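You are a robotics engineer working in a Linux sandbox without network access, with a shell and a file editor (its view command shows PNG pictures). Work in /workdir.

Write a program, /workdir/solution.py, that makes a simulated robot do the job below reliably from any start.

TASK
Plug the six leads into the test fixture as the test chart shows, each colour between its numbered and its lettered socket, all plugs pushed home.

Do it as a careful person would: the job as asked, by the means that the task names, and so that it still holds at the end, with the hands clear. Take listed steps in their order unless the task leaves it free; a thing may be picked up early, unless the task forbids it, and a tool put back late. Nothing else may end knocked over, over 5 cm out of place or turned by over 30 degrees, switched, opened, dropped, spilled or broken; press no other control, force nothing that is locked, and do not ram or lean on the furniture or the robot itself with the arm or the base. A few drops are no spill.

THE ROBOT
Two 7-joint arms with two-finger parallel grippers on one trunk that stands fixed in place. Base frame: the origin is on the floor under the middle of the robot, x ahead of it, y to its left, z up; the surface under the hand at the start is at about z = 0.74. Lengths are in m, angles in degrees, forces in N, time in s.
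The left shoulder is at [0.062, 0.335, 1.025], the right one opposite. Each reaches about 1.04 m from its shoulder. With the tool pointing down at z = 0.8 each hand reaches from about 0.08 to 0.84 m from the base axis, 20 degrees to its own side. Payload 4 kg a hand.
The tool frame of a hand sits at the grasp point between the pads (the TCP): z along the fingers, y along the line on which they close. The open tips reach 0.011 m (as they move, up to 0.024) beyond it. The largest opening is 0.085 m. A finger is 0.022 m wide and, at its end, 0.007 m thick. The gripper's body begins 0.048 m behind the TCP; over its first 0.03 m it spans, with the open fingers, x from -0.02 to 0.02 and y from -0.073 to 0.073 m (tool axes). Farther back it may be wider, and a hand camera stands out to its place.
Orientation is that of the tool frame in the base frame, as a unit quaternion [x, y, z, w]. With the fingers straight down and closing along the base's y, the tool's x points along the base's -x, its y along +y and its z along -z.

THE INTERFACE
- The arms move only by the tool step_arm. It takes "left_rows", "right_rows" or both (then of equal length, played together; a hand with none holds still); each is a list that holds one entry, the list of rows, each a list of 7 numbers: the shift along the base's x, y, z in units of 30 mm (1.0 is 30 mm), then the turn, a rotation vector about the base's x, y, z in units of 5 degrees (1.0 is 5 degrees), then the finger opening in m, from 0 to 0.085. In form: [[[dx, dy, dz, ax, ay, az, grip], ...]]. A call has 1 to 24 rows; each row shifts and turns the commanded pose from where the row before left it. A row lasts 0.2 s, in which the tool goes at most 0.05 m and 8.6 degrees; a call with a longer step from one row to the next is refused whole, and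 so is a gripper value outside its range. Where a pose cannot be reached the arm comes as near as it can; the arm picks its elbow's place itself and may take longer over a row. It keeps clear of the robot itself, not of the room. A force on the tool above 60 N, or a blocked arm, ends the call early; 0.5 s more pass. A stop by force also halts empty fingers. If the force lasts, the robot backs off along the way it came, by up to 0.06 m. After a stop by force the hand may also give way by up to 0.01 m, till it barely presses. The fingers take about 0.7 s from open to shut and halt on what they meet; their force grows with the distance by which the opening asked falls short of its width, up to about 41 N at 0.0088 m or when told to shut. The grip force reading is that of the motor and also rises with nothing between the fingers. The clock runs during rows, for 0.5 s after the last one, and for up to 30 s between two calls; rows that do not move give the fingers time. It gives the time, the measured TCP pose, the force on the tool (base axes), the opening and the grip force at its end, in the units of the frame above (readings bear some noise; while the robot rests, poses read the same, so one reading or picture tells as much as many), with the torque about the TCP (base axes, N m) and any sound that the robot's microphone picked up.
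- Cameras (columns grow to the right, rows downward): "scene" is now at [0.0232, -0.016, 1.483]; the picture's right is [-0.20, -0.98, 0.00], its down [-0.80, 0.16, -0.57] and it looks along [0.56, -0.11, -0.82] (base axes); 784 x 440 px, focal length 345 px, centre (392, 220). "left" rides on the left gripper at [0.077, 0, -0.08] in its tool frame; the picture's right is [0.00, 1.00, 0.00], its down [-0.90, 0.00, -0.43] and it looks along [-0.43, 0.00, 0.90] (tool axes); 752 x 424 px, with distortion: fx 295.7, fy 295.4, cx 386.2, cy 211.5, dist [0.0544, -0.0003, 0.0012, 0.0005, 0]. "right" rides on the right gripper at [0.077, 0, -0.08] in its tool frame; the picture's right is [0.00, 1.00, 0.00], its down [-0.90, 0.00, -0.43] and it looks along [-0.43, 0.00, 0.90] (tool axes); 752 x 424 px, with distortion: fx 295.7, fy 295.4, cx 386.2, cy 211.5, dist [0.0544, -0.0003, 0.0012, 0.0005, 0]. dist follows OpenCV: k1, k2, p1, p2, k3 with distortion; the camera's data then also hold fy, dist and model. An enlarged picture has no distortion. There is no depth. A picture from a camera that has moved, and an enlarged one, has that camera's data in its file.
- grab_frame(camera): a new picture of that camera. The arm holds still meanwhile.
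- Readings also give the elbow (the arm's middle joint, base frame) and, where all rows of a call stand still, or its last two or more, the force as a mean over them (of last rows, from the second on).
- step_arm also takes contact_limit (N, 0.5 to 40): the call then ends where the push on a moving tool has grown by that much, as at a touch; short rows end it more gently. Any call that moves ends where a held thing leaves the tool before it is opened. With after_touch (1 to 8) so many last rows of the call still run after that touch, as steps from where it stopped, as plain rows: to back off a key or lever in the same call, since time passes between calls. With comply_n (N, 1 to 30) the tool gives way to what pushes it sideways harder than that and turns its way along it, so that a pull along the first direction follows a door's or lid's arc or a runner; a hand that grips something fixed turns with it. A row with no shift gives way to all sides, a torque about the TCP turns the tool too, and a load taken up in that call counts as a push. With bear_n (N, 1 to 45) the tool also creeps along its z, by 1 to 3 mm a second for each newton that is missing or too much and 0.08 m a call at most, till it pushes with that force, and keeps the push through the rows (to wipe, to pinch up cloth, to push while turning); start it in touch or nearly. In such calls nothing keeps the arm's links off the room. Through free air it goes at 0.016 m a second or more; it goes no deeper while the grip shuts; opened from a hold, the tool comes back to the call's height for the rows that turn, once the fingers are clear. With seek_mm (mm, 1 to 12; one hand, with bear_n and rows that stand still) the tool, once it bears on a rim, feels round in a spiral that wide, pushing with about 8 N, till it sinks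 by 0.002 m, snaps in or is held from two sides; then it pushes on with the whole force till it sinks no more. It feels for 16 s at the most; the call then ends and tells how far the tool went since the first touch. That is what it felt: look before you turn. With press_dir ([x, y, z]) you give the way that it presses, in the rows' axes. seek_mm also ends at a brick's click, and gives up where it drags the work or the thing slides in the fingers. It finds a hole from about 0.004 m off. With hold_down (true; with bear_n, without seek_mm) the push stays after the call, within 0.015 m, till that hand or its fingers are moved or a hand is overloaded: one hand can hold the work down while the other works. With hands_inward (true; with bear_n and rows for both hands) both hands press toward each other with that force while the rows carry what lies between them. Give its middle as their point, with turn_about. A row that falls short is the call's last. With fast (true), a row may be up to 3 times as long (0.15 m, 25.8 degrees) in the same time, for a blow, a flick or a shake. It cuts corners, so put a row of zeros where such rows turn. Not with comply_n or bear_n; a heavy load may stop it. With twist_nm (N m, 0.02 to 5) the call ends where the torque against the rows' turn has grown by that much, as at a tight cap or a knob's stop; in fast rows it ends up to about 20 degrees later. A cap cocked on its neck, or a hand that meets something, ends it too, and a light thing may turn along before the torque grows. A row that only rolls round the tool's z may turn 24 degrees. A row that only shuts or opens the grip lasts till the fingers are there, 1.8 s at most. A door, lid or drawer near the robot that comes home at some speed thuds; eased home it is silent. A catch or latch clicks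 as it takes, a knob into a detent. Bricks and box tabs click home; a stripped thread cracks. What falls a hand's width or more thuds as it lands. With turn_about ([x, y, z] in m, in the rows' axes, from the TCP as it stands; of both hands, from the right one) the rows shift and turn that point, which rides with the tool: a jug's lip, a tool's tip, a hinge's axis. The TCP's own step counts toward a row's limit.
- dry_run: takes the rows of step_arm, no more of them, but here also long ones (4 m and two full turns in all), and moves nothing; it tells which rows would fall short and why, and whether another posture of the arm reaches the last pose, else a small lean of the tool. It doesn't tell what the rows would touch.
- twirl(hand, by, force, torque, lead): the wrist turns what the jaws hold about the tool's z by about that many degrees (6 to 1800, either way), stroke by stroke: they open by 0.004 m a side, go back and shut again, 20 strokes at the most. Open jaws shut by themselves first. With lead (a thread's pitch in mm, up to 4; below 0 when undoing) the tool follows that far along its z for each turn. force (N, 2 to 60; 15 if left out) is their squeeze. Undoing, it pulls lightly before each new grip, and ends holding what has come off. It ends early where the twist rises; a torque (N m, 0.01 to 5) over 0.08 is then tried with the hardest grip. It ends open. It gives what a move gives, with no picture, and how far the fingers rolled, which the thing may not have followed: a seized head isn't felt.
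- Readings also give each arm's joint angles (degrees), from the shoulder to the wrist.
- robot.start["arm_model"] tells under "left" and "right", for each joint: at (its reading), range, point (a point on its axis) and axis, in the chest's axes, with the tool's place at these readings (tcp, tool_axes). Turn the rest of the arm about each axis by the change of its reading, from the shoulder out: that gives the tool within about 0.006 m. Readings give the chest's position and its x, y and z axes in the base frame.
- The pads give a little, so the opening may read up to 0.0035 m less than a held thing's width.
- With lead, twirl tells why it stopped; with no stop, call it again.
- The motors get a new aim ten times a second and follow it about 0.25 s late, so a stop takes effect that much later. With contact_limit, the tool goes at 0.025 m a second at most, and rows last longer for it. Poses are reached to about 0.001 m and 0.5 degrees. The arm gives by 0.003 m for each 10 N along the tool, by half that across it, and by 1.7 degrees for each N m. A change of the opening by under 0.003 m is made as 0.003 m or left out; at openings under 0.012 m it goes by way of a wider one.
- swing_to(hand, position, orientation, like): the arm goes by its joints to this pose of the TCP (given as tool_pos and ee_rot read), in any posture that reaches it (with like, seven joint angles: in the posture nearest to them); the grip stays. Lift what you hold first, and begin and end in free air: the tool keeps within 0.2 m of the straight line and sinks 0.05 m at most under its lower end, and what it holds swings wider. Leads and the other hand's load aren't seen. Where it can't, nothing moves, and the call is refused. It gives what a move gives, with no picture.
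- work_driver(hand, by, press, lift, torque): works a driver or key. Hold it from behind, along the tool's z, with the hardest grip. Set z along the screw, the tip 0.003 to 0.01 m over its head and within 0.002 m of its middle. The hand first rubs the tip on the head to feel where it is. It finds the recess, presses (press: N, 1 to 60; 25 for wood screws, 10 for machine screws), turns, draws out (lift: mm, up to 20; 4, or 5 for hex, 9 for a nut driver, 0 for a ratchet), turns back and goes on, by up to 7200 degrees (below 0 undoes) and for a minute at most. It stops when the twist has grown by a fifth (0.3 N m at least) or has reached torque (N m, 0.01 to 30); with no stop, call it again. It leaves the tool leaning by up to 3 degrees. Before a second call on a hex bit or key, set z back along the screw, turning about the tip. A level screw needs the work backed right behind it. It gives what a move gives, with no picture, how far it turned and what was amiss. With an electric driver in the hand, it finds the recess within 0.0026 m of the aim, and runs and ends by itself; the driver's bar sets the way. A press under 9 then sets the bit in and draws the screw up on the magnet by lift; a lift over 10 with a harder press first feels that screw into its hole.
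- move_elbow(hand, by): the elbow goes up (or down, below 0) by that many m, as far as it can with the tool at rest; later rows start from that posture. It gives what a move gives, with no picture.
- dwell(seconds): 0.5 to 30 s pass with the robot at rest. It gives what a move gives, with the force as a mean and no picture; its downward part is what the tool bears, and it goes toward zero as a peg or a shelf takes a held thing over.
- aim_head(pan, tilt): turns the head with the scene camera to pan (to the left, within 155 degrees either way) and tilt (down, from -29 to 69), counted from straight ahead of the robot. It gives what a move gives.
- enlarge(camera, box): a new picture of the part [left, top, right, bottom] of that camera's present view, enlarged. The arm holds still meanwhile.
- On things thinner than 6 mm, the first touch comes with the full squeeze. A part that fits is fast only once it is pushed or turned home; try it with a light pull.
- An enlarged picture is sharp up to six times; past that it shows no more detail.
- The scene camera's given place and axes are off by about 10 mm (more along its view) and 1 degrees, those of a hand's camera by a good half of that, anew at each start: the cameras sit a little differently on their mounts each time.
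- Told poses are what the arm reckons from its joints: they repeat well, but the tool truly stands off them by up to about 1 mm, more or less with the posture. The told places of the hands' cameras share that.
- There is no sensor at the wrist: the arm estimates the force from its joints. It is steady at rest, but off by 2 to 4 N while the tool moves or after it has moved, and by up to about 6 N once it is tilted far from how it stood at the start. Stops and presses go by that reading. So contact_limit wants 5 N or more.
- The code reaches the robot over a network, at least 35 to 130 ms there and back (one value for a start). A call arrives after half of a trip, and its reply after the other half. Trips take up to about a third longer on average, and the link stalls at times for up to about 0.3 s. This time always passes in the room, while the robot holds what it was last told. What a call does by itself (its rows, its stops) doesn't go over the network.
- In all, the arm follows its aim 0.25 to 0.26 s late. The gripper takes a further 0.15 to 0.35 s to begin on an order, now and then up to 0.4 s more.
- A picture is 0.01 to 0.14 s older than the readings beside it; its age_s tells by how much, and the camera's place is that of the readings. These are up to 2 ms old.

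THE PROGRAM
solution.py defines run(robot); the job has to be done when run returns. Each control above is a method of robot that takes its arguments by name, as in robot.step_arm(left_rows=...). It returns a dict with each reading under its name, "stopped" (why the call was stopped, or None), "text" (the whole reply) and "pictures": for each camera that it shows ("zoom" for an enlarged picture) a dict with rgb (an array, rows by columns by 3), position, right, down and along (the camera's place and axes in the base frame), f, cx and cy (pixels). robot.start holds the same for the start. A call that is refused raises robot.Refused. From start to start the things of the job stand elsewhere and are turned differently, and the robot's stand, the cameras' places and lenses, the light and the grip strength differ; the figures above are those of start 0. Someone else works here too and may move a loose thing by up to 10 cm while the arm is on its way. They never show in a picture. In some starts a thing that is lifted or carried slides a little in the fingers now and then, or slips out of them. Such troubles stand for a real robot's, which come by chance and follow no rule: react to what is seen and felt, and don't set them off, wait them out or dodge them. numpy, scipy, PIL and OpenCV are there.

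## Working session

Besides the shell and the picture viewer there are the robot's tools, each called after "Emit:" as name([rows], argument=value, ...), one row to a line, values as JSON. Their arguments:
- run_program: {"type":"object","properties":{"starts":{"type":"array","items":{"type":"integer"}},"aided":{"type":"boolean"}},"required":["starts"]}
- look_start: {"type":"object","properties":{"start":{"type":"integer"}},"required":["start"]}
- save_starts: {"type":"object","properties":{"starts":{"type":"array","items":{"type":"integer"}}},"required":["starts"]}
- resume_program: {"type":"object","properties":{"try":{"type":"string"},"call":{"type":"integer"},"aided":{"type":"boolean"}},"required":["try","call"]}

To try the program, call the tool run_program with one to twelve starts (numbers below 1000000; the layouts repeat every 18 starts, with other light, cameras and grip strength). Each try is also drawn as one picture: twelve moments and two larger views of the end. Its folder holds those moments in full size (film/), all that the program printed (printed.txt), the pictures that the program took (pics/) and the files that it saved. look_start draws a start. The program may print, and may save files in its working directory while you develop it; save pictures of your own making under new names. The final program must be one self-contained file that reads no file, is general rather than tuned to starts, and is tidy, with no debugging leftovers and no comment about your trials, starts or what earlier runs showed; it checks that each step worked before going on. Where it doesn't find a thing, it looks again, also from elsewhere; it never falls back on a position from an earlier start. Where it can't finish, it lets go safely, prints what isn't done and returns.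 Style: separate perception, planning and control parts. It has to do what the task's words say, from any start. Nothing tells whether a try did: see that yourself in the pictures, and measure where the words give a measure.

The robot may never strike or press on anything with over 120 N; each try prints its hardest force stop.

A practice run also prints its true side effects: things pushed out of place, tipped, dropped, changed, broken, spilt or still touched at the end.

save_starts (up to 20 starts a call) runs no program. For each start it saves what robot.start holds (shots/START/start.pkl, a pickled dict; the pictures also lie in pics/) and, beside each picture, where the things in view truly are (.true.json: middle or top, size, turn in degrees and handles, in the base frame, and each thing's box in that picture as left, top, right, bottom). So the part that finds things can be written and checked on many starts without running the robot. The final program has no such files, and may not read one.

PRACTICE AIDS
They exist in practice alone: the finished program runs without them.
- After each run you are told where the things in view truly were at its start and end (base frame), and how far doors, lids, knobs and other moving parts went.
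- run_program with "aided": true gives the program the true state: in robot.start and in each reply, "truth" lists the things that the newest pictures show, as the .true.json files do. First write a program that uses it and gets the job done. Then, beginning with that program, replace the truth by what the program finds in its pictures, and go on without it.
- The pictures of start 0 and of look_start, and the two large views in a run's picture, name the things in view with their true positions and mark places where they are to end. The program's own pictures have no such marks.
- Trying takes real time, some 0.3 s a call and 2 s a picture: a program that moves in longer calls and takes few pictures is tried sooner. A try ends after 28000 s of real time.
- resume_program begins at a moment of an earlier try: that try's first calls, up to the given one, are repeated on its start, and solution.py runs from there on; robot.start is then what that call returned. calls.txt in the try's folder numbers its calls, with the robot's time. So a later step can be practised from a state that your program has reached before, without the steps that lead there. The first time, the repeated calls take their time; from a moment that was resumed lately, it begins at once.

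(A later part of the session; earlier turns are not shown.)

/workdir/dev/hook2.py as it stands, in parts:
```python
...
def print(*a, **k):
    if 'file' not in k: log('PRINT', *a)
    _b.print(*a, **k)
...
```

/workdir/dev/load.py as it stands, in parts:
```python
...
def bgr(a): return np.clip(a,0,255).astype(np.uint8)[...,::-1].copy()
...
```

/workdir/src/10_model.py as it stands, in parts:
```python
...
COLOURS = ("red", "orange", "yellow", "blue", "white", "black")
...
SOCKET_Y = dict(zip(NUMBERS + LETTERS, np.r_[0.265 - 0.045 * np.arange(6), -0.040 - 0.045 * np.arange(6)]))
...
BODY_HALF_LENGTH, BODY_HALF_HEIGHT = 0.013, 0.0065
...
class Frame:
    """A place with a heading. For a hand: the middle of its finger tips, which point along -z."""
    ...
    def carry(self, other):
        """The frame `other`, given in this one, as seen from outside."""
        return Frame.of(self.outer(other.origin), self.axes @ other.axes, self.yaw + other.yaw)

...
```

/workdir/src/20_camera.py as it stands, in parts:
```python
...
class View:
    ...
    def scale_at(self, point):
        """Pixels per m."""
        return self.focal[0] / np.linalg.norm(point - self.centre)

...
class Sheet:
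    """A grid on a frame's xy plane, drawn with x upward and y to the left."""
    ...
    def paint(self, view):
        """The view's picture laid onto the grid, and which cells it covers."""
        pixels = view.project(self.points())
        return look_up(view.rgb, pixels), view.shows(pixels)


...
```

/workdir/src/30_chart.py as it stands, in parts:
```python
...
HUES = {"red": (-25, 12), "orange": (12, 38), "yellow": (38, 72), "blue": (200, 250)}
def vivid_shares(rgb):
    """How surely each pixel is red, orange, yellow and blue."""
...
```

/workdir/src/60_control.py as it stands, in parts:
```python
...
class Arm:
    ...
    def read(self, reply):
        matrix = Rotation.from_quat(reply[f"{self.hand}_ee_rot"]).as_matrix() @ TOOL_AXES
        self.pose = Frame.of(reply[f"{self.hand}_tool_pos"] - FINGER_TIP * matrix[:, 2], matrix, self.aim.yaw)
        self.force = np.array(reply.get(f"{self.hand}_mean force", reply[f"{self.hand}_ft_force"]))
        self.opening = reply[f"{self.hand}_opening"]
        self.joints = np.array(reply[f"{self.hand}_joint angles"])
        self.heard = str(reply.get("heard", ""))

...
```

```bash
cd /workdir; cat src/50_plan.py src/55_grasp.py src/60_control.py
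```

```text
# ======================================================================================
# Planning: where the arms can go
# ======================================================================================

CAMERA_PLACE = np.array([-0.078, 0.0, 0.103])  # a hand's camera, in the hand's Frame
CAMERA_SIGHT = np.array([0.43, 0.0, -0.903])
PARK_POSTURE = (-32, 15, 0, 100, 0, 65, 140)


def park_pose(hand):
    return Frame(np.array([0.4, 0.55 * SIDE[hand], 0.98]), 70.0 * SIDE[hand])


class Reach:
    """Which poses one arm can take with its elbow up.

    The last joint's stops lie about where the hand heads straight away from the shoulder, so from
    there a hand can turn nearly all the way round to its own side, but only a little to the other.
    """

    def __init__(self, start, hand):
        model = start["arm_model"][hand]
        shoulder, elbow, wrist = np.array(model["point"])[[1, 3, 5]]
        self.hand, self.side = hand, SIDE[hand]
        self.shoulder = start["chest position"] + shoulder
        self.upper, self.lower = np.linalg.norm(elbow - shoulder), np.linalg.norm(wrist - elbow)
        self.hand_length = np.linalg.norm(model["tcp"] - wrist) + FINGER_TIP

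    def span(self, pose):
        return pose.outer(self.hand_length * UP) - self.shoulder

    def wound(self, pose):
        """The same pose, with its yaw counted as this arm would come to it."""
        middle = bearing(self.span(pose)) + 150.0 * self.side
        return replace(pose, yaw=middle + wrap(pose.yaw - middle))

    def allows(self, *poses, spare=0.008):
        return all(self.allows_one(pose, spare) for pose in poses)

    def allows_one(self, pose, spare):
        span = self.span(pose)
        length = np.linalg.norm(span)
        if not 0.3 < length < self.upper + self.lower - spare or span[0] < 0.14:
            return False
        bend = np.degrees(np.arccos((length ** 2 + self.lower ** 2 - self.upper ** 2) / (2 * length * self.lower)))
        turn = pose.yaw - bearing(span)
        turn += wrap(-bearing(span @ pose.axes) - turn)
        return 8.0 - 0.6 * min(bend, 60.0) <= self.side * turn <= 335.0


def looking_pose(target, distance, yaw, pitch, roll=0.0):
    """The hand pose whose camera looks straight at a target."""
    return Frame(target - axes(yaw, pitch, roll) @ (CAMERA_PLACE + distance * CAMERA_SIGHT), yaw, pitch, roll)


def calibration_poses(reach, fixture):
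    """Poses that show the sockets with the hand turned in many ways."""
    poses = []
    for distance, yaw, pitch, roll in [(0.27, 0, 45, 0), (0.22, 35, 35, 0), (0.21, 15, 25, 20), (0.23, 5, 12, 0),
                                       (0.21, 0, 25, -20), (0.22, -25, 35, 0), (0.19, 0, 42, 0)]:
        choices = (looking_pose(fixture.outer([0, reach.side * y, 0]), distance,
                                fixture.yaw + reach.side * yaw, pitch, reach.side * roll)
                   for y in np.arange(0.04, 0.25, 0.02))
        poses += [pose for pose in choices if reach.allows(pose)][:1]
    return poses


def close_look_poses(reach, fixture, target):
    """Poses that show a place on the bench from steeply above and from behind it on both sides."""
    poses = []
    for offset, pitch in [((-0.05, 0.0, 0.24), 3.0), ((-0.11, 0.06, 0.19), 10.0), ((-0.11, -0.06, 0.19), 10.0)]:
        for back, yaw in product(np.arange(0.0, 0.13, 0.02), (10.0, 30.0)):
            yaw = fixture.yaw + reach.side * yaw
            camera = target + fixture.axes @ (np.array(offset) + back * np.array([-0.7, 0.7 * reach.side, 0.0]))
            pose = Frame(camera - axes(yaw, pitch + 100 * back) @ CAMERA_PLACE, yaw, pitch + 100 * back)
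            if reach.allows(pose):
                poses.append(pose)
                break
    return poses



# ======================================================================================
# Planning: grasps, places and the order of the plugs
# ======================================================================================

TRAVEL_HEIGHT = 0.085  # of the finger tips over the bench: above the cords of seated plugs
HAND_TIERS = np.array([  # height over the tips, extent ahead, behind, and to each side of the opening
    [0.000, 0.011, 0.011, 0.007], [0.012, 0.011, 0.011, 0.014], [0.036, 0.011, 0.011, 0.020],
    [0.037, 0.0195, 0.0195, 0.022], [0.070, 0.020, 0.020, 0.058], [0.085, 0.022, 0.100, 0.060],
    [0.110, 0.040, 0.105, 0.060]])


@dataclass(frozen=True, eq=False)
class Grasp:
    pose: Frame
    opening: float  # on the way down
    widths: tuple  # between which the fingers should come to rest
    cost: float


def grasp_at(plug, along, pitch, lift, gap, cost, turn=0.0):
    """A grasp `along` a plug's axis from the middle of its body, the tips `lift` over its underside."""
    on_body = along + FINGER_HALF_WIDTH > -BODY_HALF_LENGTH
    width = BODY_WIDTH[plug.kind] if on_body else 0.009
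    height = lift + FINGER_HALF_WIDTH * np.sin(np.radians(abs(pitch))) - BODY_HALF_HEIGHT
    pose = plug.frame.carry(Frame(np.array([along, 0.0, height]), turn, pitch))
    return Grasp(pose, width + 2 * gap, (width - 0.002 if on_body else 0.001, width + 0.0015), cost)


def plugging_grasps(plug):
    """Grasps that leave the fingers clear of the fixture when the plug is home."""
    return [grasp_at(plug, along - back, pitch, lift, gap, cost + 1200 * back + 1500 * lift - 1200 * gap)
            for (pitch, along, cost), back, lift, gap
            in product([(12, -0.005, 0), (19, -0.005, 2), (26, -0.004, 5), (3, -0.0095, 6)],
                       (0.0, 0.004), (0.001, 0.0045), (0.005, 0.0025))
            if pitch < 15 or back + lift < 0.002 or (plug.kind == TWO_PIN and pitch < 20)
            if pitch < 5 or lift < 0.002 or plug.kind == TWO_PIN]


def shifting_grasps(plug):
    """Grasps that are good enough to move a plug about, by its body, its sleeve or its cord."""
    return [grasp_at(plug, along, pitch, 0.0006, gap, 100 * abs(along + 0.003) + 0.1 * abs(pitch) - 1000 * gap + turn / 60,
                     turn)
            for along, pitch, gap, turn in product((0.014, 0.006, -0.003, -0.016, -0.028, -0.038, -0.048),
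                                                   (0, 15, 30, -15), (0.005, 0.0025), (0, 180))
            if along > -0.03 or abs(pitch) < 20]


def snag_area(grasp, clutter):
    """How many square mm of other things the fingers would pinch or, counted for less, come down on."""
    x, y, z = Frame(grasp.pose.origin, grasp.pose.yaw).inner(clutter).T
    slope = np.tan(np.radians(grasp.pose.pitch))
    lean = np.minimum(z, 0.035) * slope
    met = ((np.abs(x + lean / 2) < FINGER_HALF_WIDTH + 0.001 + np.abs(lean) / 2) & (z > x * slope)
           & (np.abs(y) < grasp.opening / 2 + FINGER_THICKNESS + 0.001))
    trodden = (np.abs(y) > grasp.opening / 2 + 0.001) & (z < 0.004)
    return (met * np.where(trodden, 0.25, 1.0)).sum()


def hand_meets(pose, opening, points, margin=0.003):
    x, y, z = pose.inner(points).T
    ahead, behind, aside = (np.interp(z + margin, HAND_TIERS[:, 0], extent) + margin for extent in HAND_TIERS.T[1:])
    return bool(((z > -margin) & (x < ahead) & (x > -behind) & (np.abs(y) < opening / 2 + aside)).any())


class Planner:
    """Decides which plug comes next, which hand takes it, how, and where to."""

    def __init__(self, reach, fixture, chart, seated):
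        self.reach, self.fixture, self.chart, self.seated = reach, fixture, chart, seated
        self.bench = bench_frame(fixture)

    def raised(self, pose, height=TRAVEL_HEIGHT):
        return replace(pose, origin=np.r_[pose.origin[:2], self.bench.origin[2] + height])

    def seat(self, name, x=SEATED_X):
        """A plug's frame in line with its socket, within the fixture's frame."""
        return Frame(np.array([x, SOCKET_Y[self.chart[name]], 0.0]))

    def obstacles(self):
        """Points of the fixture and of the seated plugs, with the space under them."""
        ys = np.arange(-FIXTURE_HALF_WIDTH - 0.02, FIXTURE_HALF_WIDTH + 0.021, 0.006)
        parts = [box_part((0.0,), ys, np.arange(0.0, FIXTURE_HEIGHT + 0.005, 0.008)),
                 box_part(np.arange(0.0, FIXTURE_DEPTH, 0.015), ys[::3], (0.06, FIXTURE_HEIGHT + 0.005))]
        parts += [box_part(np.arange(-0.032, 0, 0.008), self.seat(name).origin[1] + np.array([-0.009, 0.0, 0.009]),
                           np.arange(0.002, 0.06, 0.008)) for name in self.seated]
        return self.bench.outer(np.vstack(parts))

    def workable(self, hand, grasps):
        """Those of the grasps that a hand can come down to, with the wrist wound as it has to be."""
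        reach, obstacles = self.reach[hand], self.obstacles()
        for grasp in grasps:
            pose = reach.wound(grasp.pose)
            if reach.allows(pose, self.raised(pose)) and not hand_meets(pose, grasp.opening, obstacles):
                yield replace(grasp, pose=pose)

    def ways_in(self, hand, plug, grasps=None):
        """The grasps with which a hand can take a plug all the way into its socket."""
        for grasp in self.workable(hand, grasps or plugging_grasps(plug)):
            home = self.fixture.carry(self.seat(plug.name)).carry(plug.frame.relate(grasp.pose))
            pushed = home.shifted(0.02 * self.fixture.axes[:, 0])
            if abs(grasp.pose.yaw - home.yaw) < 185 and self.reach[hand].allows(pushed, self.raised(home)):
                yield grasp

    def hands_for(self, plug):
        """The hands that can do something with a plug: those that can plug it in, else those that can shift it."""
        def strain(hand):
            return sum(np.linalg.norm(self.reach[hand].span(frame))
                       for frame in (plug.frame, self.fixture.carry(self.seat(plug.name))))

        able = ([hand for hand in HANDS if any(self.ways_in(hand, plug))]
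                or [hand for hand in HANDS if any(self.workable(hand, shifting_grasps(plug)))])
        return sorted(able, key=strain)

    def other_end(self, plug, layout):
        """Where the other plug of a lead is, if that is known."""
        name = plug.colour, KINDS[plug.kind == TWO_PIN]
        if name in self.seated:
            return self.fixture.outer(self.seat(name).origin)
        return layout.plugs[name].frame.origin if name in layout.plugs else None

    def resting_pose(self, hand, plug, grasp, layout):
        """The hand pose that lays a held plug on a free place from which it can be plugged in."""
        xs, ys = np.arange(-0.26, -0.075, 0.01), np.arange(-0.42, 0.42, 0.01)
        frames = [self.bench.carry(Frame(np.array([x, y, BODY_HALF_HEIGHT]))) for x, y in product(xs, ys)]
        places = np.array([frame.origin for frame in frames])
        goal = self.fixture.outer(self.seat(plug.name, -0.11).origin)
        cost = (np.linalg.norm(places - plug.frame.origin, axis=1) + 0.6 * np.linalg.norm(places - goal, axis=1)
                - 15 * np.minimum(layout.room_for(plug.colour, frames), 0.03))
        other = self.other_end(plug, layout)
        if other is not None:
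            apart = np.linalg.norm(places - other, axis=1)
            cost += 3 * np.maximum(apart - 0.75 * CORD_LENGTH, 0) + 10 * np.maximum(0.06 - apart, 0)
        hold = plug.frame.relate(grasp.pose)
        fallback = None
        for index in np.argsort(cost):
            there = replace(plug, frame=frames[index])
            for laying in self.workable(hand, [replace(grasp, pose=there.frame.carry(hold))]):
                if abs(laying.pose.yaw - grasp.pose.yaw) < 200:
                    fallback = fallback or laying.pose
                    if self.surely_pluggable(there):
                        return laying.pose
        return fallback

    def surely_pluggable(self, plug):
        """Whether a plug could be plugged in from here even if its cord pulled it aside a little."""
        strays = [replace(plug, frame=plug.frame.carry(Frame(np.array([0.0, y, 0.0]), 500 * y))) for y in (-0.025, 0.025)]
        return any(all(any(self.ways_in(hand, stray, [grasp_at(stray, -0.005, 19, 0.001, 0.005, 0)])) for stray in strays)
                   for hand in HANDS)

    def bother(self, plug, layout):
        """How much speaks against taking this plug now."""
        place, socket = self.bench.inner(plug.frame.origin), self.seat(plug.name).origin
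        cost = 2.0 * ramp(layout.room_for(plug.colour, [plug.frame])[0] - BODY_WIDTH[plug.kind] / 2, 0.008, 0.0)
        cost += 0.6 * min(layout.times_crossed(plug.colour), 3) - 2.0 * place[0] + 0.5 * (1 - plug.quality)
        cost += 2.0 * abs(socket[1] - place[1])
        other = self.other_end(plug, layout)
        if any(colour == plug.colour for colour, _ in self.seated):
            cost -= 2.5
        elif other is not None:
            other = self.bench.inner(other)
            cost += 2.0 * ((socket[1] - other[1]) * (place[1] - other[1]) < 0)
        return cost

# ======================================================================================
# Control
# ======================================================================================

TOOL_AXES = np.diag([-1.0, 1.0, -1.0])  # the robot's tool frame within a hand's Frame
ROW_SHIFT, ROW_TURN, MOST_ROWS = 0.03, 5.0, 24
TOUCH = 10.0  # N; clearly more than the force reading wanders


def tool_pose(pose):
    """The TCP's place and rotation for a pose of the finger tips."""
    return pose.outer(FINGER_TIP * UP), Rotation.from_matrix(pose.axes @ TOOL_AXES)


def path_rows(start, poses, opening, step, turn):
    """Rows for step_arm that lead through these poses, at most `step` m and `turn` degrees each."""
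    path = [start]
    for pose in poses:
        last = path[-1]
        shift, swing = pose.origin - last.origin, pose.angles - last.angles
        count = max(1, int(np.ceil(max(np.linalg.norm(shift) / step, np.linalg.norm(swing) / turn))))
        path += [Frame(last.origin + shift * t, *(last.angles + swing * t)) for t in np.arange(1, count + 1) / count]
    tools = [tool_pose(pose) for pose in path]
    return [np.r_[(p1 - p0) / ROW_SHIFT, (r1 * r0.inv()).as_rotvec(degrees=True) / ROW_TURN, opening].tolist()
            for (p0, r0), (p1, r1) in zip(tools, tools[1:])]


class Arm:
    """One arm. `aim` is the pose that it was told to take, `pose` the one that it reads."""

    def __init__(self, robot, hand):
        self.robot, self.hand = robot, hand
        self.aim = Frame(np.zeros(3))
        self.read(robot.start)
        self.aim = self.pose
        self.grip = min(self.opening, WIDE_OPEN)

    def read(self, reply):
        matrix = Rotation.from_quat(reply[f"{self.hand}_ee_rot"]).as_matrix() @ TOOL_AXES
        self.pose = Frame.of(reply[f"{self.hand}_tool_pos"] - FINGER_TIP * matrix[:, 2], matrix, self.aim.yaw)
        self.force = np.array(reply.get(f"{self.hand}_mean force", reply[f"{self.hand}_ft_force"]))
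        self.opening = reply[f"{self.hand}_opening"]
        self.joints = np.array(reply[f"{self.hand}_joint angles"])
        self.heard = str(reply.get("heard", ""))

    def play(self, rows, **options):
        """Runs rows; False if they were cut short, which leaves the aim where the arm stands."""
        for first in range(0, len(rows), MOST_ROWS):
            reply = self.robot.step_arm(**{f"{self.hand}_rows": [rows[first:first + MOST_ROWS]]}, **options)
            self.read(reply)
            if reply["stopped"] or "out of reach" in reply["text"]:
                self.aim = self.pose
                return False
        return True

    def try_move(self, *poses, step=0.04, turn=8.0, **options):
        rows = path_rows(self.aim, poses, self.grip, step, turn)
        self.aim = poses[-1]
        return self.play(rows, **options)

    def move(self, *poses, within=0.003, **pace):
        """Moves through free air, and makes sure of arriving."""
        arrived = self.try_move(*poses, **pace)
        if arrived and self.distance_to(poses[-1]) > within:
            self.aim = self.pose
            arrived = self.try_move(poses[-1], step=0.01)
        if self.distance_to(poses[-1]) > max(2 * within, 0.004):
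            raise Setback(f"the {self.hand} hand did not get where it was sent")

    def settle_at(self, pose):
        """Goes to a pose close by, and takes out what the arm is still off by."""
        for _ in range(2):
            self.aim = self.pose
            if self.distance_to(pose) > 0.0004:
                self.try_move(pose, step=0.004, turn=2.0)

    def lower_to(self, pose):
        """Comes down to a pose, the last stretch slowly and no further than to a touch."""
        if self.aim.origin[2] > pose.origin[2] + 0.03:
            self.try_move(pose, step=0.012)
        else:
            self.aim = self.pose
            self.try_move(pose.shifted(0.015 * UP), pose, step=0.005, contact_limit=TOUCH)
        if self.distance_to(pose) > 0.0045:
            raise Setback("the fingers came down on something")

    def push(self, ahead, furthest, strongest):
        """Pushes step by step until a snap is heard, then eases off. Tells whether it was heard."""
        snapped = False
        for _ in range(14):
            moved = self.try_move(self.aim.shifted(0.0035 * ahead), step=0.002)
            snapped = "snap" in self.heard
            if snapped or not moved or abs(self.force @ ahead) > strongest or self.pose.origin @ ahead > furthest:
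                break
        for _ in range(2):
            self.try_move(self.aim.shifted((self.pose.origin - self.aim.origin) @ ahead * ahead), step=0.008)
            snapped |= "snap" in self.heard
        return snapped

    def distance_to(self, pose):
        """How far off a pose the hand is, counting a degree as 1 mm."""
        return max(np.linalg.norm(self.pose.origin - pose.origin), np.abs(self.pose.angles - pose.angles).max() / 1000)

    def can_follow(self, *poses):
        rows = path_rows(self.aim, poses, self.grip, 0.25, 45.0)
        if len(rows) > MOST_ROWS:
            return False
        return "fall short" not in self.robot.dry_run(**{f"{self.hand}_rows": [rows]})["text"]

    def hold_still(self, rows=2, **options):
        return self.play([[0.0] * 6 + [self.grip]] * rows, **options)

        self.grip = float(opening)
        self.hold_still()

    def swing(self, pose, posture):
        """Goes to a pose by the joints, ending in the posture nearest to the one given."""
        place, rotation = tool_pose(pose)
        reply = self.robot.swing_to(hand=self.hand, position=place.tolist(),
                                    orientation=rotation.as_quat().tolist(), like=list(posture))
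        self.aim = pose
        self.read(reply)
        self.aim = self.pose


class Camera:
    """Takes pictures with one camera and applies what is known about its mount and colour cast."""

    def __init__(self, robot, name, arm=None):
        self.robot, self.name, self.arm = robot, name, arm
        self.mount, self.balance = np.zeros(6), np.ones(3)
        self.whole = robot.start["pictures"][name]
        self.pose_at_whole = arm and arm.pose

    def look(self):
        self.whole = self.robot.grab_frame(camera=self.name)["pictures"][self.name]
        self.pose_at_whole = self.arm and self.arm.pose
        return View(self.whole, self.mount, self.balance)

    def look_at(self, points):
        """An enlarged view that holds these points."""
        if self.arm:
            points = self.pose_at_whole.outer(self.arm.pose.inner(points))
        whole = View(self.whole, self.mount)
        pixels = whole.project(points)
        low = np.clip(pixels.min(0), 0, whole.size - 40)
        high = np.clip(pixels.max(0), low + 40, whole.size)
        reply = self.robot.enlarge(camera=self.name, box=[int(v) for v in (*low, *high)])
        return View(reply["pictures"]["zoom"], self.mount, self.balance)

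    def turn_to(self, point):
        """Turns the head toward a point and looks."""
        sight = point - self.whole["position"]
        tilt = np.degrees(np.arctan2(-sight[2], np.hypot(*sight[:2])))
        self.robot.aim_head(pan=float(bearing(sight)), tilt=float(np.clip(tilt, 0, 68)))
        return self.look()
```

```bash
cd /workdir; cat src/70_job.py; cat dev/hook.py dev/hook2.py dev/build.sh dev/load.py
```

```text
# ======================================================================================
# Control: one hand at work
# ======================================================================================

LYING_DOUBT = np.array([0.003, 0.003, 0.003, 5.0, 4.0, 3.0])
HELD_DOUBT = np.array([0.002, 0.001, 0.002, 0.5, 5.0, 0.01])
STRONGEST_PUSH = 52.0


class Hand:
    """An arm with its camera. `fixture` is where this arm, with its own small errors, finds the fixture."""

    def __init__(self, robot, name):
        self.name, self.arm, self.reach = name, Arm(robot, name), Reach(robot.start, name)
        self.camera = Camera(robot, name, self.arm)
        self.fixture = None

    def park(self):
        self.arm.swing(park_pose(self.name), PARK_POSTURE)

    def calibrate(self, fixture):
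        for _ in range(3):
            pictures = []
            for pose in calibration_poses(self.reach, fixture):
                self.arm.try_move(pose)
                self.arm.hold_still(1)
                pictures.append(self.camera.look().picture)
            mount, found, error = calibrate(pictures, fixture, [0.015, 0.015, 0.003, 1.5])
            if error < 1.5:
                self.camera.mount, self.fixture = mount, found
                self.camera.balance = colour_balance(View(pictures[0], mount), found)
                return
            fixture = fixture.shifted(np.array([-0.02, 0.0, 0.01]))
        raise Setback(f"the {self.name} camera does not make out the sockets")

    def sight(self, point, half):
        return Sight(self.camera.look_at(point + box_part((-half, half), (-half, half), (0,))), self.fixture)

    def inspect(self, plug):
        """Looks at a plug from close by: where exactly it lies, and what lies round it."""
        sights = []
        middle = plug.frame.outer([-0.015, 0, 0])
        for pose in close_look_poses(self.reach, self.fixture, middle):
            self.arm.try_move(pose)
            self.arm.hold_still(1)
            sights.append(self.sight(middle, 0.065))
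        bench = bench_frame(self.fixture)
        sheet = Sheet.square(Frame(np.r_[plug.frame.origin[:2], bench.origin[2] + BODY_HALF_HEIGHT]), 0.04, 0.001)
        ends = best_ends([end for sight in sights[:2] for end in spot_plugs(sight, sheet, plug.colour)], KINDS)
        for end in ends:
            if end.kind == plug.kind and len(sights) > 1:
                end = fit_plug(sights, end, LYING_DOUBT)
                if end.quality > 0.3:
                    return settled(end, bench.origin[2]), find_clutter(sights, end, bench.origin[2])
        raise Setback("it was not seen from close by")

    def take(self, plug, grasp, above):
        """Comes down on a plug and grips it. Gives the plug as it sits in the hand's frame."""
        arm = self.arm
        arm.grip = grasp.opening
        path = [replace(above, origin=np.r_[above.origin[:2], max(above.origin[2], arm.aim.origin[2])]), above]
        if not arm.can_follow(*path, grasp.pose):
            raise Setback("the arm cannot follow the way to it")
        arm.move(*path)
        arm.lower_to(grasp.pose.shifted(0.02 * UP))
        again = fit_plug([self.sight(plug.frame.origin, 0.03)], plug, LYING_DOUBT * [1, 1, 0.01, 1, 0.01, 0.01])
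        if again.quality < 0.2 or np.linalg.norm(again.frame.origin - plug.frame.origin) > 0.003:
            raise Setback("it has moved")
        arm.lower_to(grasp.pose)
        held = arm.pose.relate(plug.frame)
        arm.set_grip(0.0)
        if not grasp.widths[0] < arm.opening < grasp.widths[1]:
            opening = arm.opening
            arm.set_grip(grasp.opening)
            raise Setback(f"the fingers shut to {1000 * opening:.1f} mm")
        return replace(plug, frame=Frame(held.origin * (1, 0, 1), 180.0 * round(held.yaw / 180), held.pitch))

    def carry(self, *poses):
        """Moves with a plug in the fingers, and makes sure that it stays there."""
        opening = self.arm.opening
        self.arm.move(*poses, step=0.025, turn=7.0)
        if self.arm.opening < opening - 0.003:
            raise Setback("it slipped in the fingers")

    def check_held(self, held):
        """Looks how a plug sits in the fingers, against the mat."""
        expected = replace(held, frame=self.arm.pose.carry(held.frame))
        seen = fit_plug([self.sight(expected.frame.outer([-0.004, 0, 0]), 0.035)], expected, HELD_DOUBT)
        if seen.quality < 0.2:
            raise Setback("it does not sit in the fingers as it was taken")
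        return replace(seen, frame=self.arm.pose.relate(seen.frame))

    def lay_down(self, pose, above, opening):
        self.carry(above)
        self.arm.try_move(pose.shifted(0.02 * UP), step=0.02)
        self.arm.try_move(pose.shifted(0.001 * UP), step=0.005, contact_limit=TOUCH)
        self.arm.set_grip(opening)

    def plug_in(self, held, seat):
        """Sets a held plug into its socket and pushes it home; `seat` is its place there."""
        arm, ahead = self.arm, self.fixture.axes[:, 0]
        home = self.fixture.carry(seat).carry(held.frame.relate(Frame(np.zeros(3))))
        stroke = SEATED_X + BODY_HALF_LENGTH + PIN_LENGTH[held.kind]
        before = home.shifted(-(stroke + 0.008) * ahead)
        self.carry(before.shifted(0.035 * UP), before)
        arm.settle_at(home.shifted(-(stroke + 0.002) * ahead))
        arm.hold_still(6, bear_n=12, seek_mm=5, press_dir=ahead.tolist())
        arm.aim = arm.pose
        if "snap" not in arm.heard:
            if (home.origin - arm.pose.origin) @ ahead > stroke - 0.0022:
                raise Setback("it did not find the socket")
            if not arm.push(ahead, home.origin @ ahead + 0.005, 44.0) and not self.push_from_behind(held, seat):
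                raise Setback("it did not snap home")
        arm.set_grip(BODY_WIDTH[held.kind] + 0.01)

    def push_from_behind(self, held, seat):
        """Takes a half-seated plug by its sleeve, where it cannot slide through the fingers, and pushes again."""
        arm, ahead = self.arm, self.fixture.axes[:, 0]
        arm.set_grip(BODY_WIDTH[held.kind] + 0.008)
        corner = self.fixture.outer(seat.origin + (-BODY_HALF_LENGTH, 0.0, -0.002))
        shift = self.fixture.axes.T @ (corner - arm.aim.outer([FINGER_HALF_WIDTH, 0, 0]))
        home = arm.aim.shifted(self.fixture.axes @ (shift * (1, 0, 1)))
        arm.move(home.shifted(-0.011 * ahead), step=0.008)
        arm.set_grip(0.0)
        return arm.push(ahead, home.origin @ ahead + 0.008, STRONGEST_PUSH)


# ======================================================================================
# The job
# ======================================================================================

class Job:
    def __init__(self, robot):
        self.robot = robot
        self.hands = {name: Hand(robot, name) for name in HANDS}
        self.head = Camera(robot, "scene")
        self.fixture = self.planner = self.mat_edge = None
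        self.seated, self.setbacks = set(), Counter()

    def prepare(self):
        for hand in self.hands.values():
            hand.park()
        self.locate_fixture()
        for hand in self.hands.values():
            hand.calibrate(self.fixture)
            self.fixture = hand.fixture
            hand.arm.try_move(park_pose(hand.name))
            hand.park()
        found = [hand.fixture for hand in self.hands.values()]
        self.fixture = Frame(np.mean([frame.origin for frame in found], axis=0), np.mean([frame.yaw for frame in found]))
        chart = self.look_at_chart()
        self.locate_fixture()
        self.mat_edge = find_mat_edge(self.bench_sight((-0.5, -0.1), (-0.4, 0.4)), self.fixture)
        self.planner = Planner({name: hand.reach for name, hand in self.hands.items()}, self.fixture, chart, self.seated)

    def locate_fixture(self):
        """Finds the fixture with the head camera and takes that camera's bearings on it."""
        for y in (0.0, 0.3, -0.3):
            rough = self.fixture or find_fixture(self.head.turn_to(np.array([0.6, y, ROUGH_BENCH_Z])))
            if rough is None:
                continue
            self.head.turn_to(rough.outer([-0.1, y / 3, 0]))
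            view = self.head.look_at(rough.outer(box_part((0,), (-0.38, 0.38), (-0.06, 0.06))))
            doubt = [0.0005, 0.0005, 0.0005, 0.1] if self.fixture else [0.03, 0.03, 0.003, 3.0]
            mount, fixture, error = calibrate([view.picture], rough, doubt)
            if error < 1.5:
                self.head.mount, self.fixture = mount, fixture
                self.head.balance = colour_balance(View(view.picture, mount), fixture)
                return
        raise Setback("the test fixture was not found")

    def look_at_chart(self):
        for y, half in ((0.0, 0.38), (0.0, 0.28), (0.2, 0.3), (-0.2, 0.3), (0.0, 0.5)):
            self.head.turn_to(self.fixture.outer([0.22, y, 0.2]))
            with suppress(Setback):
                return read_chart(self.head.look_at(self.fixture.outer(box_part((0.22,), (y - half, y + half), (0.0, 0.42)))))
        raise Setback("the test chart could not be read")

    def bench_sight(self, xs, ys):
        view = self.head.look_at(bench_frame(self.fixture).outer(box_part(xs, ys, (0,))))
        return Sight(view, self.fixture, self.mat_edge or -np.inf)

    def survey(self):
        """Looks which plugs are still in their sockets, and where the others lie."""
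        face = self.head.look_at(self.fixture.outer(box_part((0, -0.04), (-0.3, 0.3), (-0.05, 0.05))))
        self.seated -= {name for name in self.seated if not shows_plug(face, self.fixture, name[0], self.planner.chart[name])}
        sights = [self.bench_sight((self.mat_edge - 0.04, 0.01), ys) for ys in ((-0.04, 0.52), (-0.52, 0.04))]
        return Layout(sights, self.fixture, self.mat_edge, set(self.planner.chart) - self.seated)

    def work(self):
        for _ in range(45):
            layout = self.survey()
            if not layout.plugs:
                return
            plug = min(layout.plugs.values(), key=lambda p: self.planner.bother(p, layout) + 1.2 * self.setbacks[p.name])
            names = self.planner.hands_for(plug)
            if not names:
                self.setbacks[plug.name] += 2
                continue
            hand = self.hands[names[self.setbacks[plug.name] % len(names)]]
            try:
                self.handle(hand, plug, layout)
            except (Setback, self.robot.Refused) as setback:
                print(f"{plug.colour} {plug.kind} plug: {setback}")
                self.setbacks[plug.name] += 1
            self.withdraw(hand)

    def handle(self, hand, plug, layout):
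        """Plugs a plug in, or else moves it to where that can be done."""
        planner = self.planner
        plug, clutter = hand.inspect(plug)

        def best(grasps):
            return min(grasps, key=lambda grasp: grasp.cost + snag_area(grasp, clutter), default=None)

        grasp = best(planner.ways_in(hand.name, plug))
        direct = grasp is not None and snag_area(grasp, clutter) < 14 + 12 * self.setbacks[plug.name]
        if not direct:
            grasp = best(planner.workable(hand.name, shifting_grasps(plug)))
            self.setbacks[plug.name] += 1
        if grasp is None:
            raise Setback("there is no way to take it")
        held = hand.take(plug, grasp, planner.raised(grasp.pose))
        try:
            drawn = grasp.pose.shifted(0.003 * UP - 0.015 * plug.frame.axes[:, 0])
            hand.carry(drawn, planner.raised(drawn))
            if direct:
                staged = hand.fixture.carry(planner.seat(plug.name, -0.15)).carry(plug.frame.relate(grasp.pose))
                hand.carry(planner.raised(staged))
                held = hand.check_held(held)
                hand.plug_in(held, planner.seat(plug.name))
                self.seated.add(plug.name)
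        finally:
            if hand.arm.grip == 0:
                self.put_down(hand, held, grasp, layout)

    def put_down(self, hand, held, grasp, layout):
        arm = hand.arm
        arm.aim = arm.pose
        if self.fixture.inner(arm.pose.origin)[0] > -0.06:
            arm.try_move(arm.pose.shifted(-0.035 * self.fixture.axes[:, 0]), step=0.01)
        arm.try_move(self.planner.raised(arm.aim))
        plug = replace(held, frame=arm.pose.carry(held.frame))
        pose = self.planner.resting_pose(hand.name, plug, replace(grasp, pose=arm.pose), layout) or grasp.pose
        if arm.opening > 0.001:
            with suppress(Setback):
                hand.lay_down(pose, self.planner.raised(pose), grasp.opening + 0.004)
        if arm.grip == 0:
            arm.set_grip(grasp.opening + 0.004)

    def withdraw(self, hand):
        """Takes an open hand up and out of the head camera's view."""
        arm = hand.arm
        arm.aim = arm.pose
        height = self.planner.bench.inner(arm.pose.origin)[2]
        if height < 0.16:
            back = -0.004 * self.fixture.axes[:, 0]
            arm.try_move(arm.pose.shifted(0.03 * UP + back), self.planner.raised(arm.pose.shifted(4 * back), 0.2))
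        arm.try_move(park_pose(hand.name), step=0.048, turn=8.4)
        hand.park()


def run(robot):
    job = Job(robot)
    try:
        job.prepare()
        job.work()
    except (Setback, robot.Refused) as setback:
        print(f"Stopped: {setback}")
    left = [f"{colour} {kind}" for colour, kind in product(COLOURS, KINDS) if (colour, kind) not in job.seated]
    print("Not plugged in: " + ", ".join(left) if left else "All twelve plugs are home.")

# ---- development recorder
import pickle as _pickle, dataclasses as _dc, time as _time, traceback as _tb
np.set_printoptions(precision=4, suppress=True, linewidth=200)
_S = dict(n=0, calls=0, clock=0.0, truth=None)
def log(*a): print(f"[{_S['calls']} {_S['clock']:.0f}s]", *a, file=open('log.txt', 'a'))
def _plain(o):
    if isinstance(o, dict):
        return {k: _plain(v) for k, v in o.items() if k not in ('rgb', 'shares', 'blank')}
    if isinstance(o, (list, tuple, set)): return type(o)(_plain(v) for v in o)
    if type(o).__name__ == 'View': return {'__c': 'View', **_plain({k: v for k, v in vars(o).items() if k in ('picture','balance','centre','axes','focal','middle','size')})}
    if isinstance(o, np.ndarray) and o.size > 3000000: return None
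    if type(o).__name__ in globals() and hasattr(o, '__dict__'): return {'__c': type(o).__name__, **_plain(vars(o))}
    if callable(o): return None
    return o
def record(name, *o):
    with open('rec.pkl', 'ab') as f: _pickle.dump((name, _S['calls'], _plain(o), _S['truth']), f)
def _watch(name, say=None):
    if name not in globals(): return
    fn = globals()[name]
    def g(*a, **k):
        t = _time.time()
        try: r = fn(*a, **k)
        except Exception as e:
            record(name, a, k, None); log(name, 'raised', repr(e)); raise
        record(name, a, k, r)
        if say: log(name, say(a, r), f'({_time.time() - t:.1f}s)')
        return r
    globals()[name] = g
class _Spy:
    def __init__(s, r): s._r = r; s.start = r.start; s.Refused = r.Refused
    def __getattr__(s, n):
        def f(**k):
            try: rep = getattr(s._r, n)(**k)
            except s.Refused as e:
                log('REFUSED', n, e); raise
            _S['calls'] += 1; _S['clock'] = rep.get('clock', _S['clock']); _S['truth'] = rep.get('truth', _S['truth'])
            for p in rep['pictures'].values(): p['n'] = _S['n']; _S['n'] += 1
            x = [l for l in rep['text'].split('\n') if not l.startswith(('left_', 'right_', 'chest', 'head ', 'clock', 'left joints', 'right joints', 'taken', 'every row')) and 'times; it' not in l]
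            if x: log('  ', n, ' | '.join(x).replace('; the commanded pose is now the measured one', '')[:260])
            return rep
        return f
def _f(fr): return 'None' if fr is None else f"({fr.origin[0]*1000:.1f} {fr.origin[1]*1000:.1f} {fr.origin[2]*1000:.1f} | {fr.yaw:.1f} {fr.pitch:.1f} {fr.roll:.1f})"
def _p(p): return 'None' if p is None else f"{p.colour} {p.kind} {_f(p.frame)} q{p.quality:.2f}"
_watch('calibrate', lambda a, r: f"mount {np.round(r[0]*1000,1)} {_f(r[1])} err {r[2]:.2f} n {len(a[0])}")
_watch('fit_plug', lambda a, r: f"{len(a[0])} {_p(r)} moved {_f(a[1].frame.relate(r.frame))}" + _tr(r))
_watch('find_clutter')
_watch('read_chart', lambda a, r: ' '.join(c + s for (c, k), s in r.items()))
def _tr(p):
    t = {x['name']: x for x in _S['truth'] or []}.get(f'{p.colour} {p.kind} plug')
    return '' if t is None else f" TRUE d{np.round((p.frame.origin - t['centre']) * 1000, 1)} yaw {wrap(t['yaw'] + 90):.0f} tilt {t.get('tilt')}"
def _method(cls, name, say):
    fn = getattr(cls, name)
    def g(*a, **k):
        try: r = fn(*a, **k)
        except Exception as e:
            log(name, 'raised', repr(e)); raise
        s = say(a, r)
        if s: log(name, s)
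        return r
    setattr(cls, name, g)
def _lay(a, r):
    record('layout', *a[1:], a[0].plugs)
    miss = set(a[4]) - set(a[0].plugs)
    return ' '.join(f"{p.colour[:3]}{p.kind[0]}({(a[2].inner(p.frame.origin)[0]*1000):.0f},{(a[2].inner(p.frame.origin)[1]*1000):.0f},{p.frame.yaw:.0f},q{p.quality:.1f})" for _, p in sorted(a[0].plugs.items())) + (f' MISSING {miss}' if miss else '')
_method(Layout, '__init__', _lay)
_sp = shows_plug
def shows_plug(*a):
    r = _sp(*a); record('shows_plug', a, r)
    if not r: log('NOT SHOWN', a[2:])
    return r
_h = Job.handle
def _handle(s, hand, plug, *a):
    log('=====', hand.name, _p(plug)); return _h(s, hand, plug, *a)
Job.handle = _handle
_t = Hand.take
def _take(s, plug, grasp, *a):
    log('grasp', _f(plug.frame.relate(grasp.pose)), f'open {grasp.opening*1000:.0f} yaw {grasp.pose.yaw:.0f} snag {snag_area(grasp, _S["clutter"]):.0f}'); record('grasp', plug, grasp)
    r = _t(s, plug, grasp, *a); log('took', _f(r.frame), f'{s.arm.opening*1000:.1f}'); return r
Hand.take = _take
_method(Hand, 'inspect', lambda a, r: _S.update(clutter=r[1]))
_method(Planner, 'resting_pose', lambda a, r: _f(r))
_method(Hand, 'push_from_behind', lambda a, r: f'{r}')
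_pi = Hand.plug_in
def _plug_in(s, held, seat):
    _S['trace'] = []; _S['home'] = s.fixture.carry(seat).carry(held.frame.relate(Frame(np.zeros(3)))).origin
    try: return _pi(s, held, seat)
    finally: log('plug_in', ' '.join(_S.pop('trace')))
Hand.plug_in = _plug_in
def _rd(a, r):
    arm = a[0]
    if 'trace' in _S:
        d = (arm.pose.origin - _S['home']) * 1000
        _S['trace'].append(f"{d[0]:.1f},{d[1]:.1f},{d[2]:.1f}/{-arm.force[0]:.0f}N" + ('*' + arm.heard if arm.heard not in ('', 'None') else ''))
_method(Arm, 'read', _rd)
import builtins as _b
def print(*a, **k):
    if 'file' not in k: log('PRINT', *a)
    _b.print(*a, **k)
_run = run
def run(robot):
    t = _time.time()
    try: _run(_Spy(robot))
    except Exception:
        log(_tb.format_exc()); raise
    log('real', round(_time.time() - t))
#!/bin/bash
cd /workdir
if [ "$1" = final ]; then cat src/*.py > solution.py; else cat src/*.py dev/hook.py dev/hook2.py > solution.py; fi
python3 -m pyflakes solution.py 2>/dev/null; (cd /tmp && python3 -c "exec(open('/workdir/solution.py').read())") && wc -l solution.py
import pickle,sys,glob,time,os
exec(''.join(open(f).read() for f in sorted(glob.glob('/workdir/src/*.py'))))
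sys.path.insert(0,'/workdir/dev');from mont import montage
np.set_printoptions(precision=4,suppress=True,linewidth=170)
def _f(fr): return 'None' if fr is None else f"({fr.origin[0]*1000:.1f} {fr.origin[1]*1000:.1f} {fr.origin[2]*1000:.1f} | {fr.yaw:.1f} {fr.pitch:.1f} {fr.roll:.1f})"
fmt=_f
def fp(p): return 'None' if p is None else f"{p.colour} {p.kind} {_f(p.frame)} q{p.quality:.2f}"
class Pic(dict):
    def __missing__(s,k):
        if k!='rgb':raise KeyError(k)
        s['rgb']=cv2.imread(s['file'])[...,::-1].copy();return s['rgb']
def rundir(r): return f'/workdir/runs/{r}'
def recs(r,name=None):
    d=rundir(r);files=sorted((f for f in glob.glob(d+'/pics/*.png') if not os.path.basename(f).startswith('000')),key=lambda f:int(os.path.basename(f).split('_')[0]))
    def un(o):
        if isinstance(o,dict):
            if '__c' in o:
                x=object.__new__(globals()[o['__c']]);x.__dict__.update({k:un(v) for k,v in o.items() if k!='__c'});return x
            if 'along' in o and 'n' in o: return Pic(o,file=files[o['n']] if o['n']<len(files) else None)
            return {k:un(v) for k,v in o.items()}
        if isinstance(o,(list,tuple,set)):return type(o)(un(v) for v in o)
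        return o
    with open(d+'/rec.pkl','rb') as f:
        while True:
            try:n,c,o,t=pickle.load(f)
            except EOFError:return
            if name is None or n==name or n in name.split(','): yield n,c,un(o),{x['name']:x for x in t or []}
def bgr(a): return np.clip(a,0,255).astype(np.uint8)[...,::-1].copy()
def label(i,t): cv2.putText(i,str(t),(3,15),0,0.5,(0,0,0),3);cv2.putText(i,str(t),(3,15),0,0.5,(0,255,255),1);return i
```

```bash
cd /workdir; nproc; free -g | head -2; cat > dev/t_face.py <<'E'
exec(open('/workdir/dev/load.py').read())
F=pickle.load(open('/workdir/dev/faces.pkl','rb'))
ims=[]
for s,l in F.items():
    v,fx,w=l[-1]
    print(s,len(l),v.size,v.scale_at(fx.origin))
    row=[]
    for k,y in SOCKET_Y.items():
        sh=Sheet(replace(fx,pitch=90.0),(-0.04,0.02),(y-0.02,y+0.02),0.00033)
        row.append(bgr(sh.paint(v)[0]))
        for z in (0.0065,0): 
            r=int((0.02-z)/0.00033); row[-1][r,:12]=(0,0,255)
    ims.append(np.hstack(row))
cv2.imwrite('/workdir/dev/a.png',np.vstack(ims))
E
python3 dev/t_face.py
```

```text
2
               total        used        free      shared  buff/cache   available
Mem:               3           0           3           0           0           3
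0 45 [784 440] 1223.5261480607555
3 34 [784 440] 1217.0620561513372
4 45 [784 440] 1209.5033396650026
13 26 [784 440] 1199.5429289549877
```

View /workdir/dev/a.png

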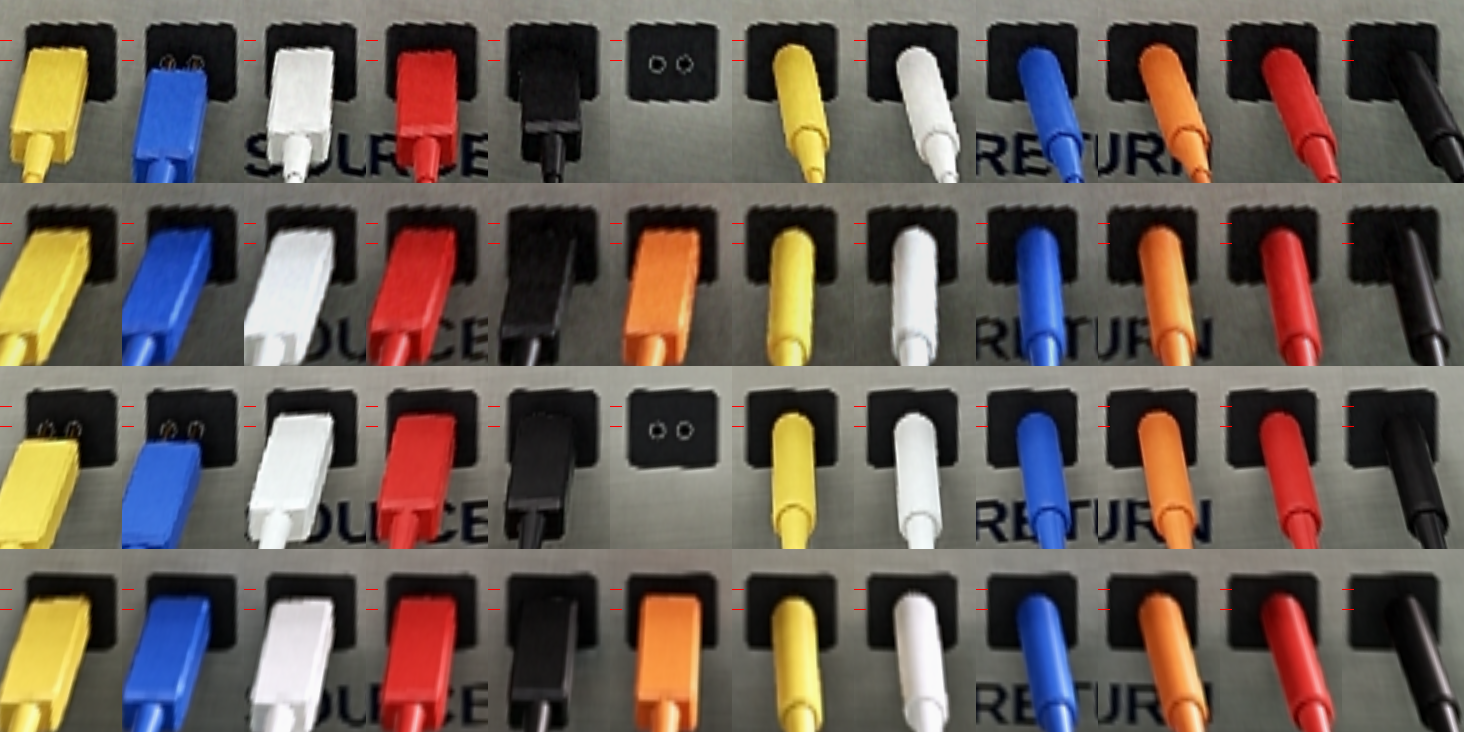

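```bash
cd /workdir; cat > dev/t_face.py <<'E'
exec(open('/workdir/dev/load.py').read())
F=pickle.load(open('/workdir/dev/faces.pkl','rb'))
CH={'yellow':'1A','blue':'2C','white':'3B','red':'4E','black':'5F','orange':'6D'}
def feats(view,fixture,colour,socket):
    top=fixture.carry(Frame(np.array([0.0,SOCKET_Y[socket],BODY_HALF_HEIGHT])))
    panel=np.median(Sheet(replace(fixture,pitch=90.0),(-0.04,0.05),SOCKET_Y[socket]+np.array([-0.03,0.03]),0.002).paint(view)[0])
    out=[]
    for xs,h in (((-0.030,-0.022),0.003),((-0.0055,-0.003),0.002),((-0.007,-0.002),0.008)):
        rgb=Sheet(top,xs,(-h,h),0.0005).paint(view)[0]
        g=rgb.mean(-1)/panel
        out.append(vivid_shares(rgb)[...,COLOURS.index(colour)].mean() if colour in HUES else (np.median(g) if h<0.005 else np.percentile(g,95)-np.median(g)))
    return np.round(out,2)
for s,l in F.items():
    print('start',s)
    for c in ('black','white','blue'):
        for k in CH[c]:
            seen=[]
            for i,(v,fx,w) in enumerate(l):
                f=feats(v,fx,c,k)
                if not seen or np.abs(f-seen[-1][1]).max()>0.08: seen.append((i,f))
            print(' ',c,k,' '.join(f'{i}:{f}' for i,f in seen))
E
python3 dev/t_face.py
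```

```text
start 0
  black 5 0:[0.98 0.17 0.36] 4:[0.21 0.09 0.04]
  black F 0:[0.91 0.25 0.31] 3:[0.28 0.08 0.14] 9:[0.3  0.18 0.21] 14:[0.3  0.11 0.11] 19:[0.28 0.15 0.26] 27:[0.36 0.1  0.19]
  white 3 0:[0.98 0.18 0.38] 1:[1.62 1.44 0.13] 23:[1.7  1.51 0.16]
  white B 0:[0.96 0.32 0.31] 2:[1.63 1.44 0.28] 14:[1.63 1.51 0.36]
  blue 2 0:[0. 0. 0.] 22:[1. 0. 0.]
  blue C 0:[0. 0. 0.] 8:[1.  1.  0.8]
start 3
  black 5 0:[0.89 0.18 0.3 ] 4:[0.22 0.11 0.04]
  black F 0:[0.89 0.3  0.29] 3:[0.25 0.16 0.48] 6:[0.33 0.16 0.54] 12:[0.35 0.17 0.63]
  white 3 0:[0.75 0.2  0.3 ] 10:[1.99 0.05 0.5 ] 11:[0.75 0.22 0.3 ] 12:[1.93 1.73 0.07] 33:[2.03 1.8  0.08]
  white B 0:[0.89 0.23 0.27] 9:[2.02 1.83 0.52] 10:[2.05 1.94 0.49]
  blue 2 0:[0. 0. 0.] 14:[1. 1. 1.]
  blue C 0:[0. 0. 0.] 15:[0.98 1.   0.87]
start 4
  black 5 0:[0.96 0.19 0.41] 6:[0.26 0.13 0.02]
  black F 0:[0.9  0.28 0.31] 7:[0.22 0.08 0.05]
  white 3 0:[0.97 0.19 0.41] 1:[1.51 1.38 0.11]
  white B 0:[0.91 0.3  0.3 ] 2:[1.54 1.34 0.1 ] 14:[1.55 1.43 0.12]
  blue 2 0:[0. 0. 0.] 3:[1. 0. 0.]
  blue C 0:[0. 0. 0.] 4:[1.   1.   0.83]
start 13
  black 5 0:[0.91 0.18 0.31] 5:[0.27 0.13 0.04] 19:[0.32 0.14 0.16] 21:[0.31 0.15 0.06]
  black F 0:[0.88 0.36 0.31] 3:[0.29 0.1  0.63] 6:[0.34 0.19 0.72] 10:[0.54 0.24 0.62] 12:[0.68 0.28 0.64]
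  white 3 0:[0.82 0.18 0.31] 25:[1.82 1.6  0.08]
  white B 0:[0.91 0.34 0.31] 7:[0.81 0.38 0.34] 22:[1.81 1.69 0.58]
  blue 2 0:[0. 0. 0.] 6:[1. 1. 1.]
  blue C 0:[0. 0. 0.] 7:[0.95 1.   0.87]
```

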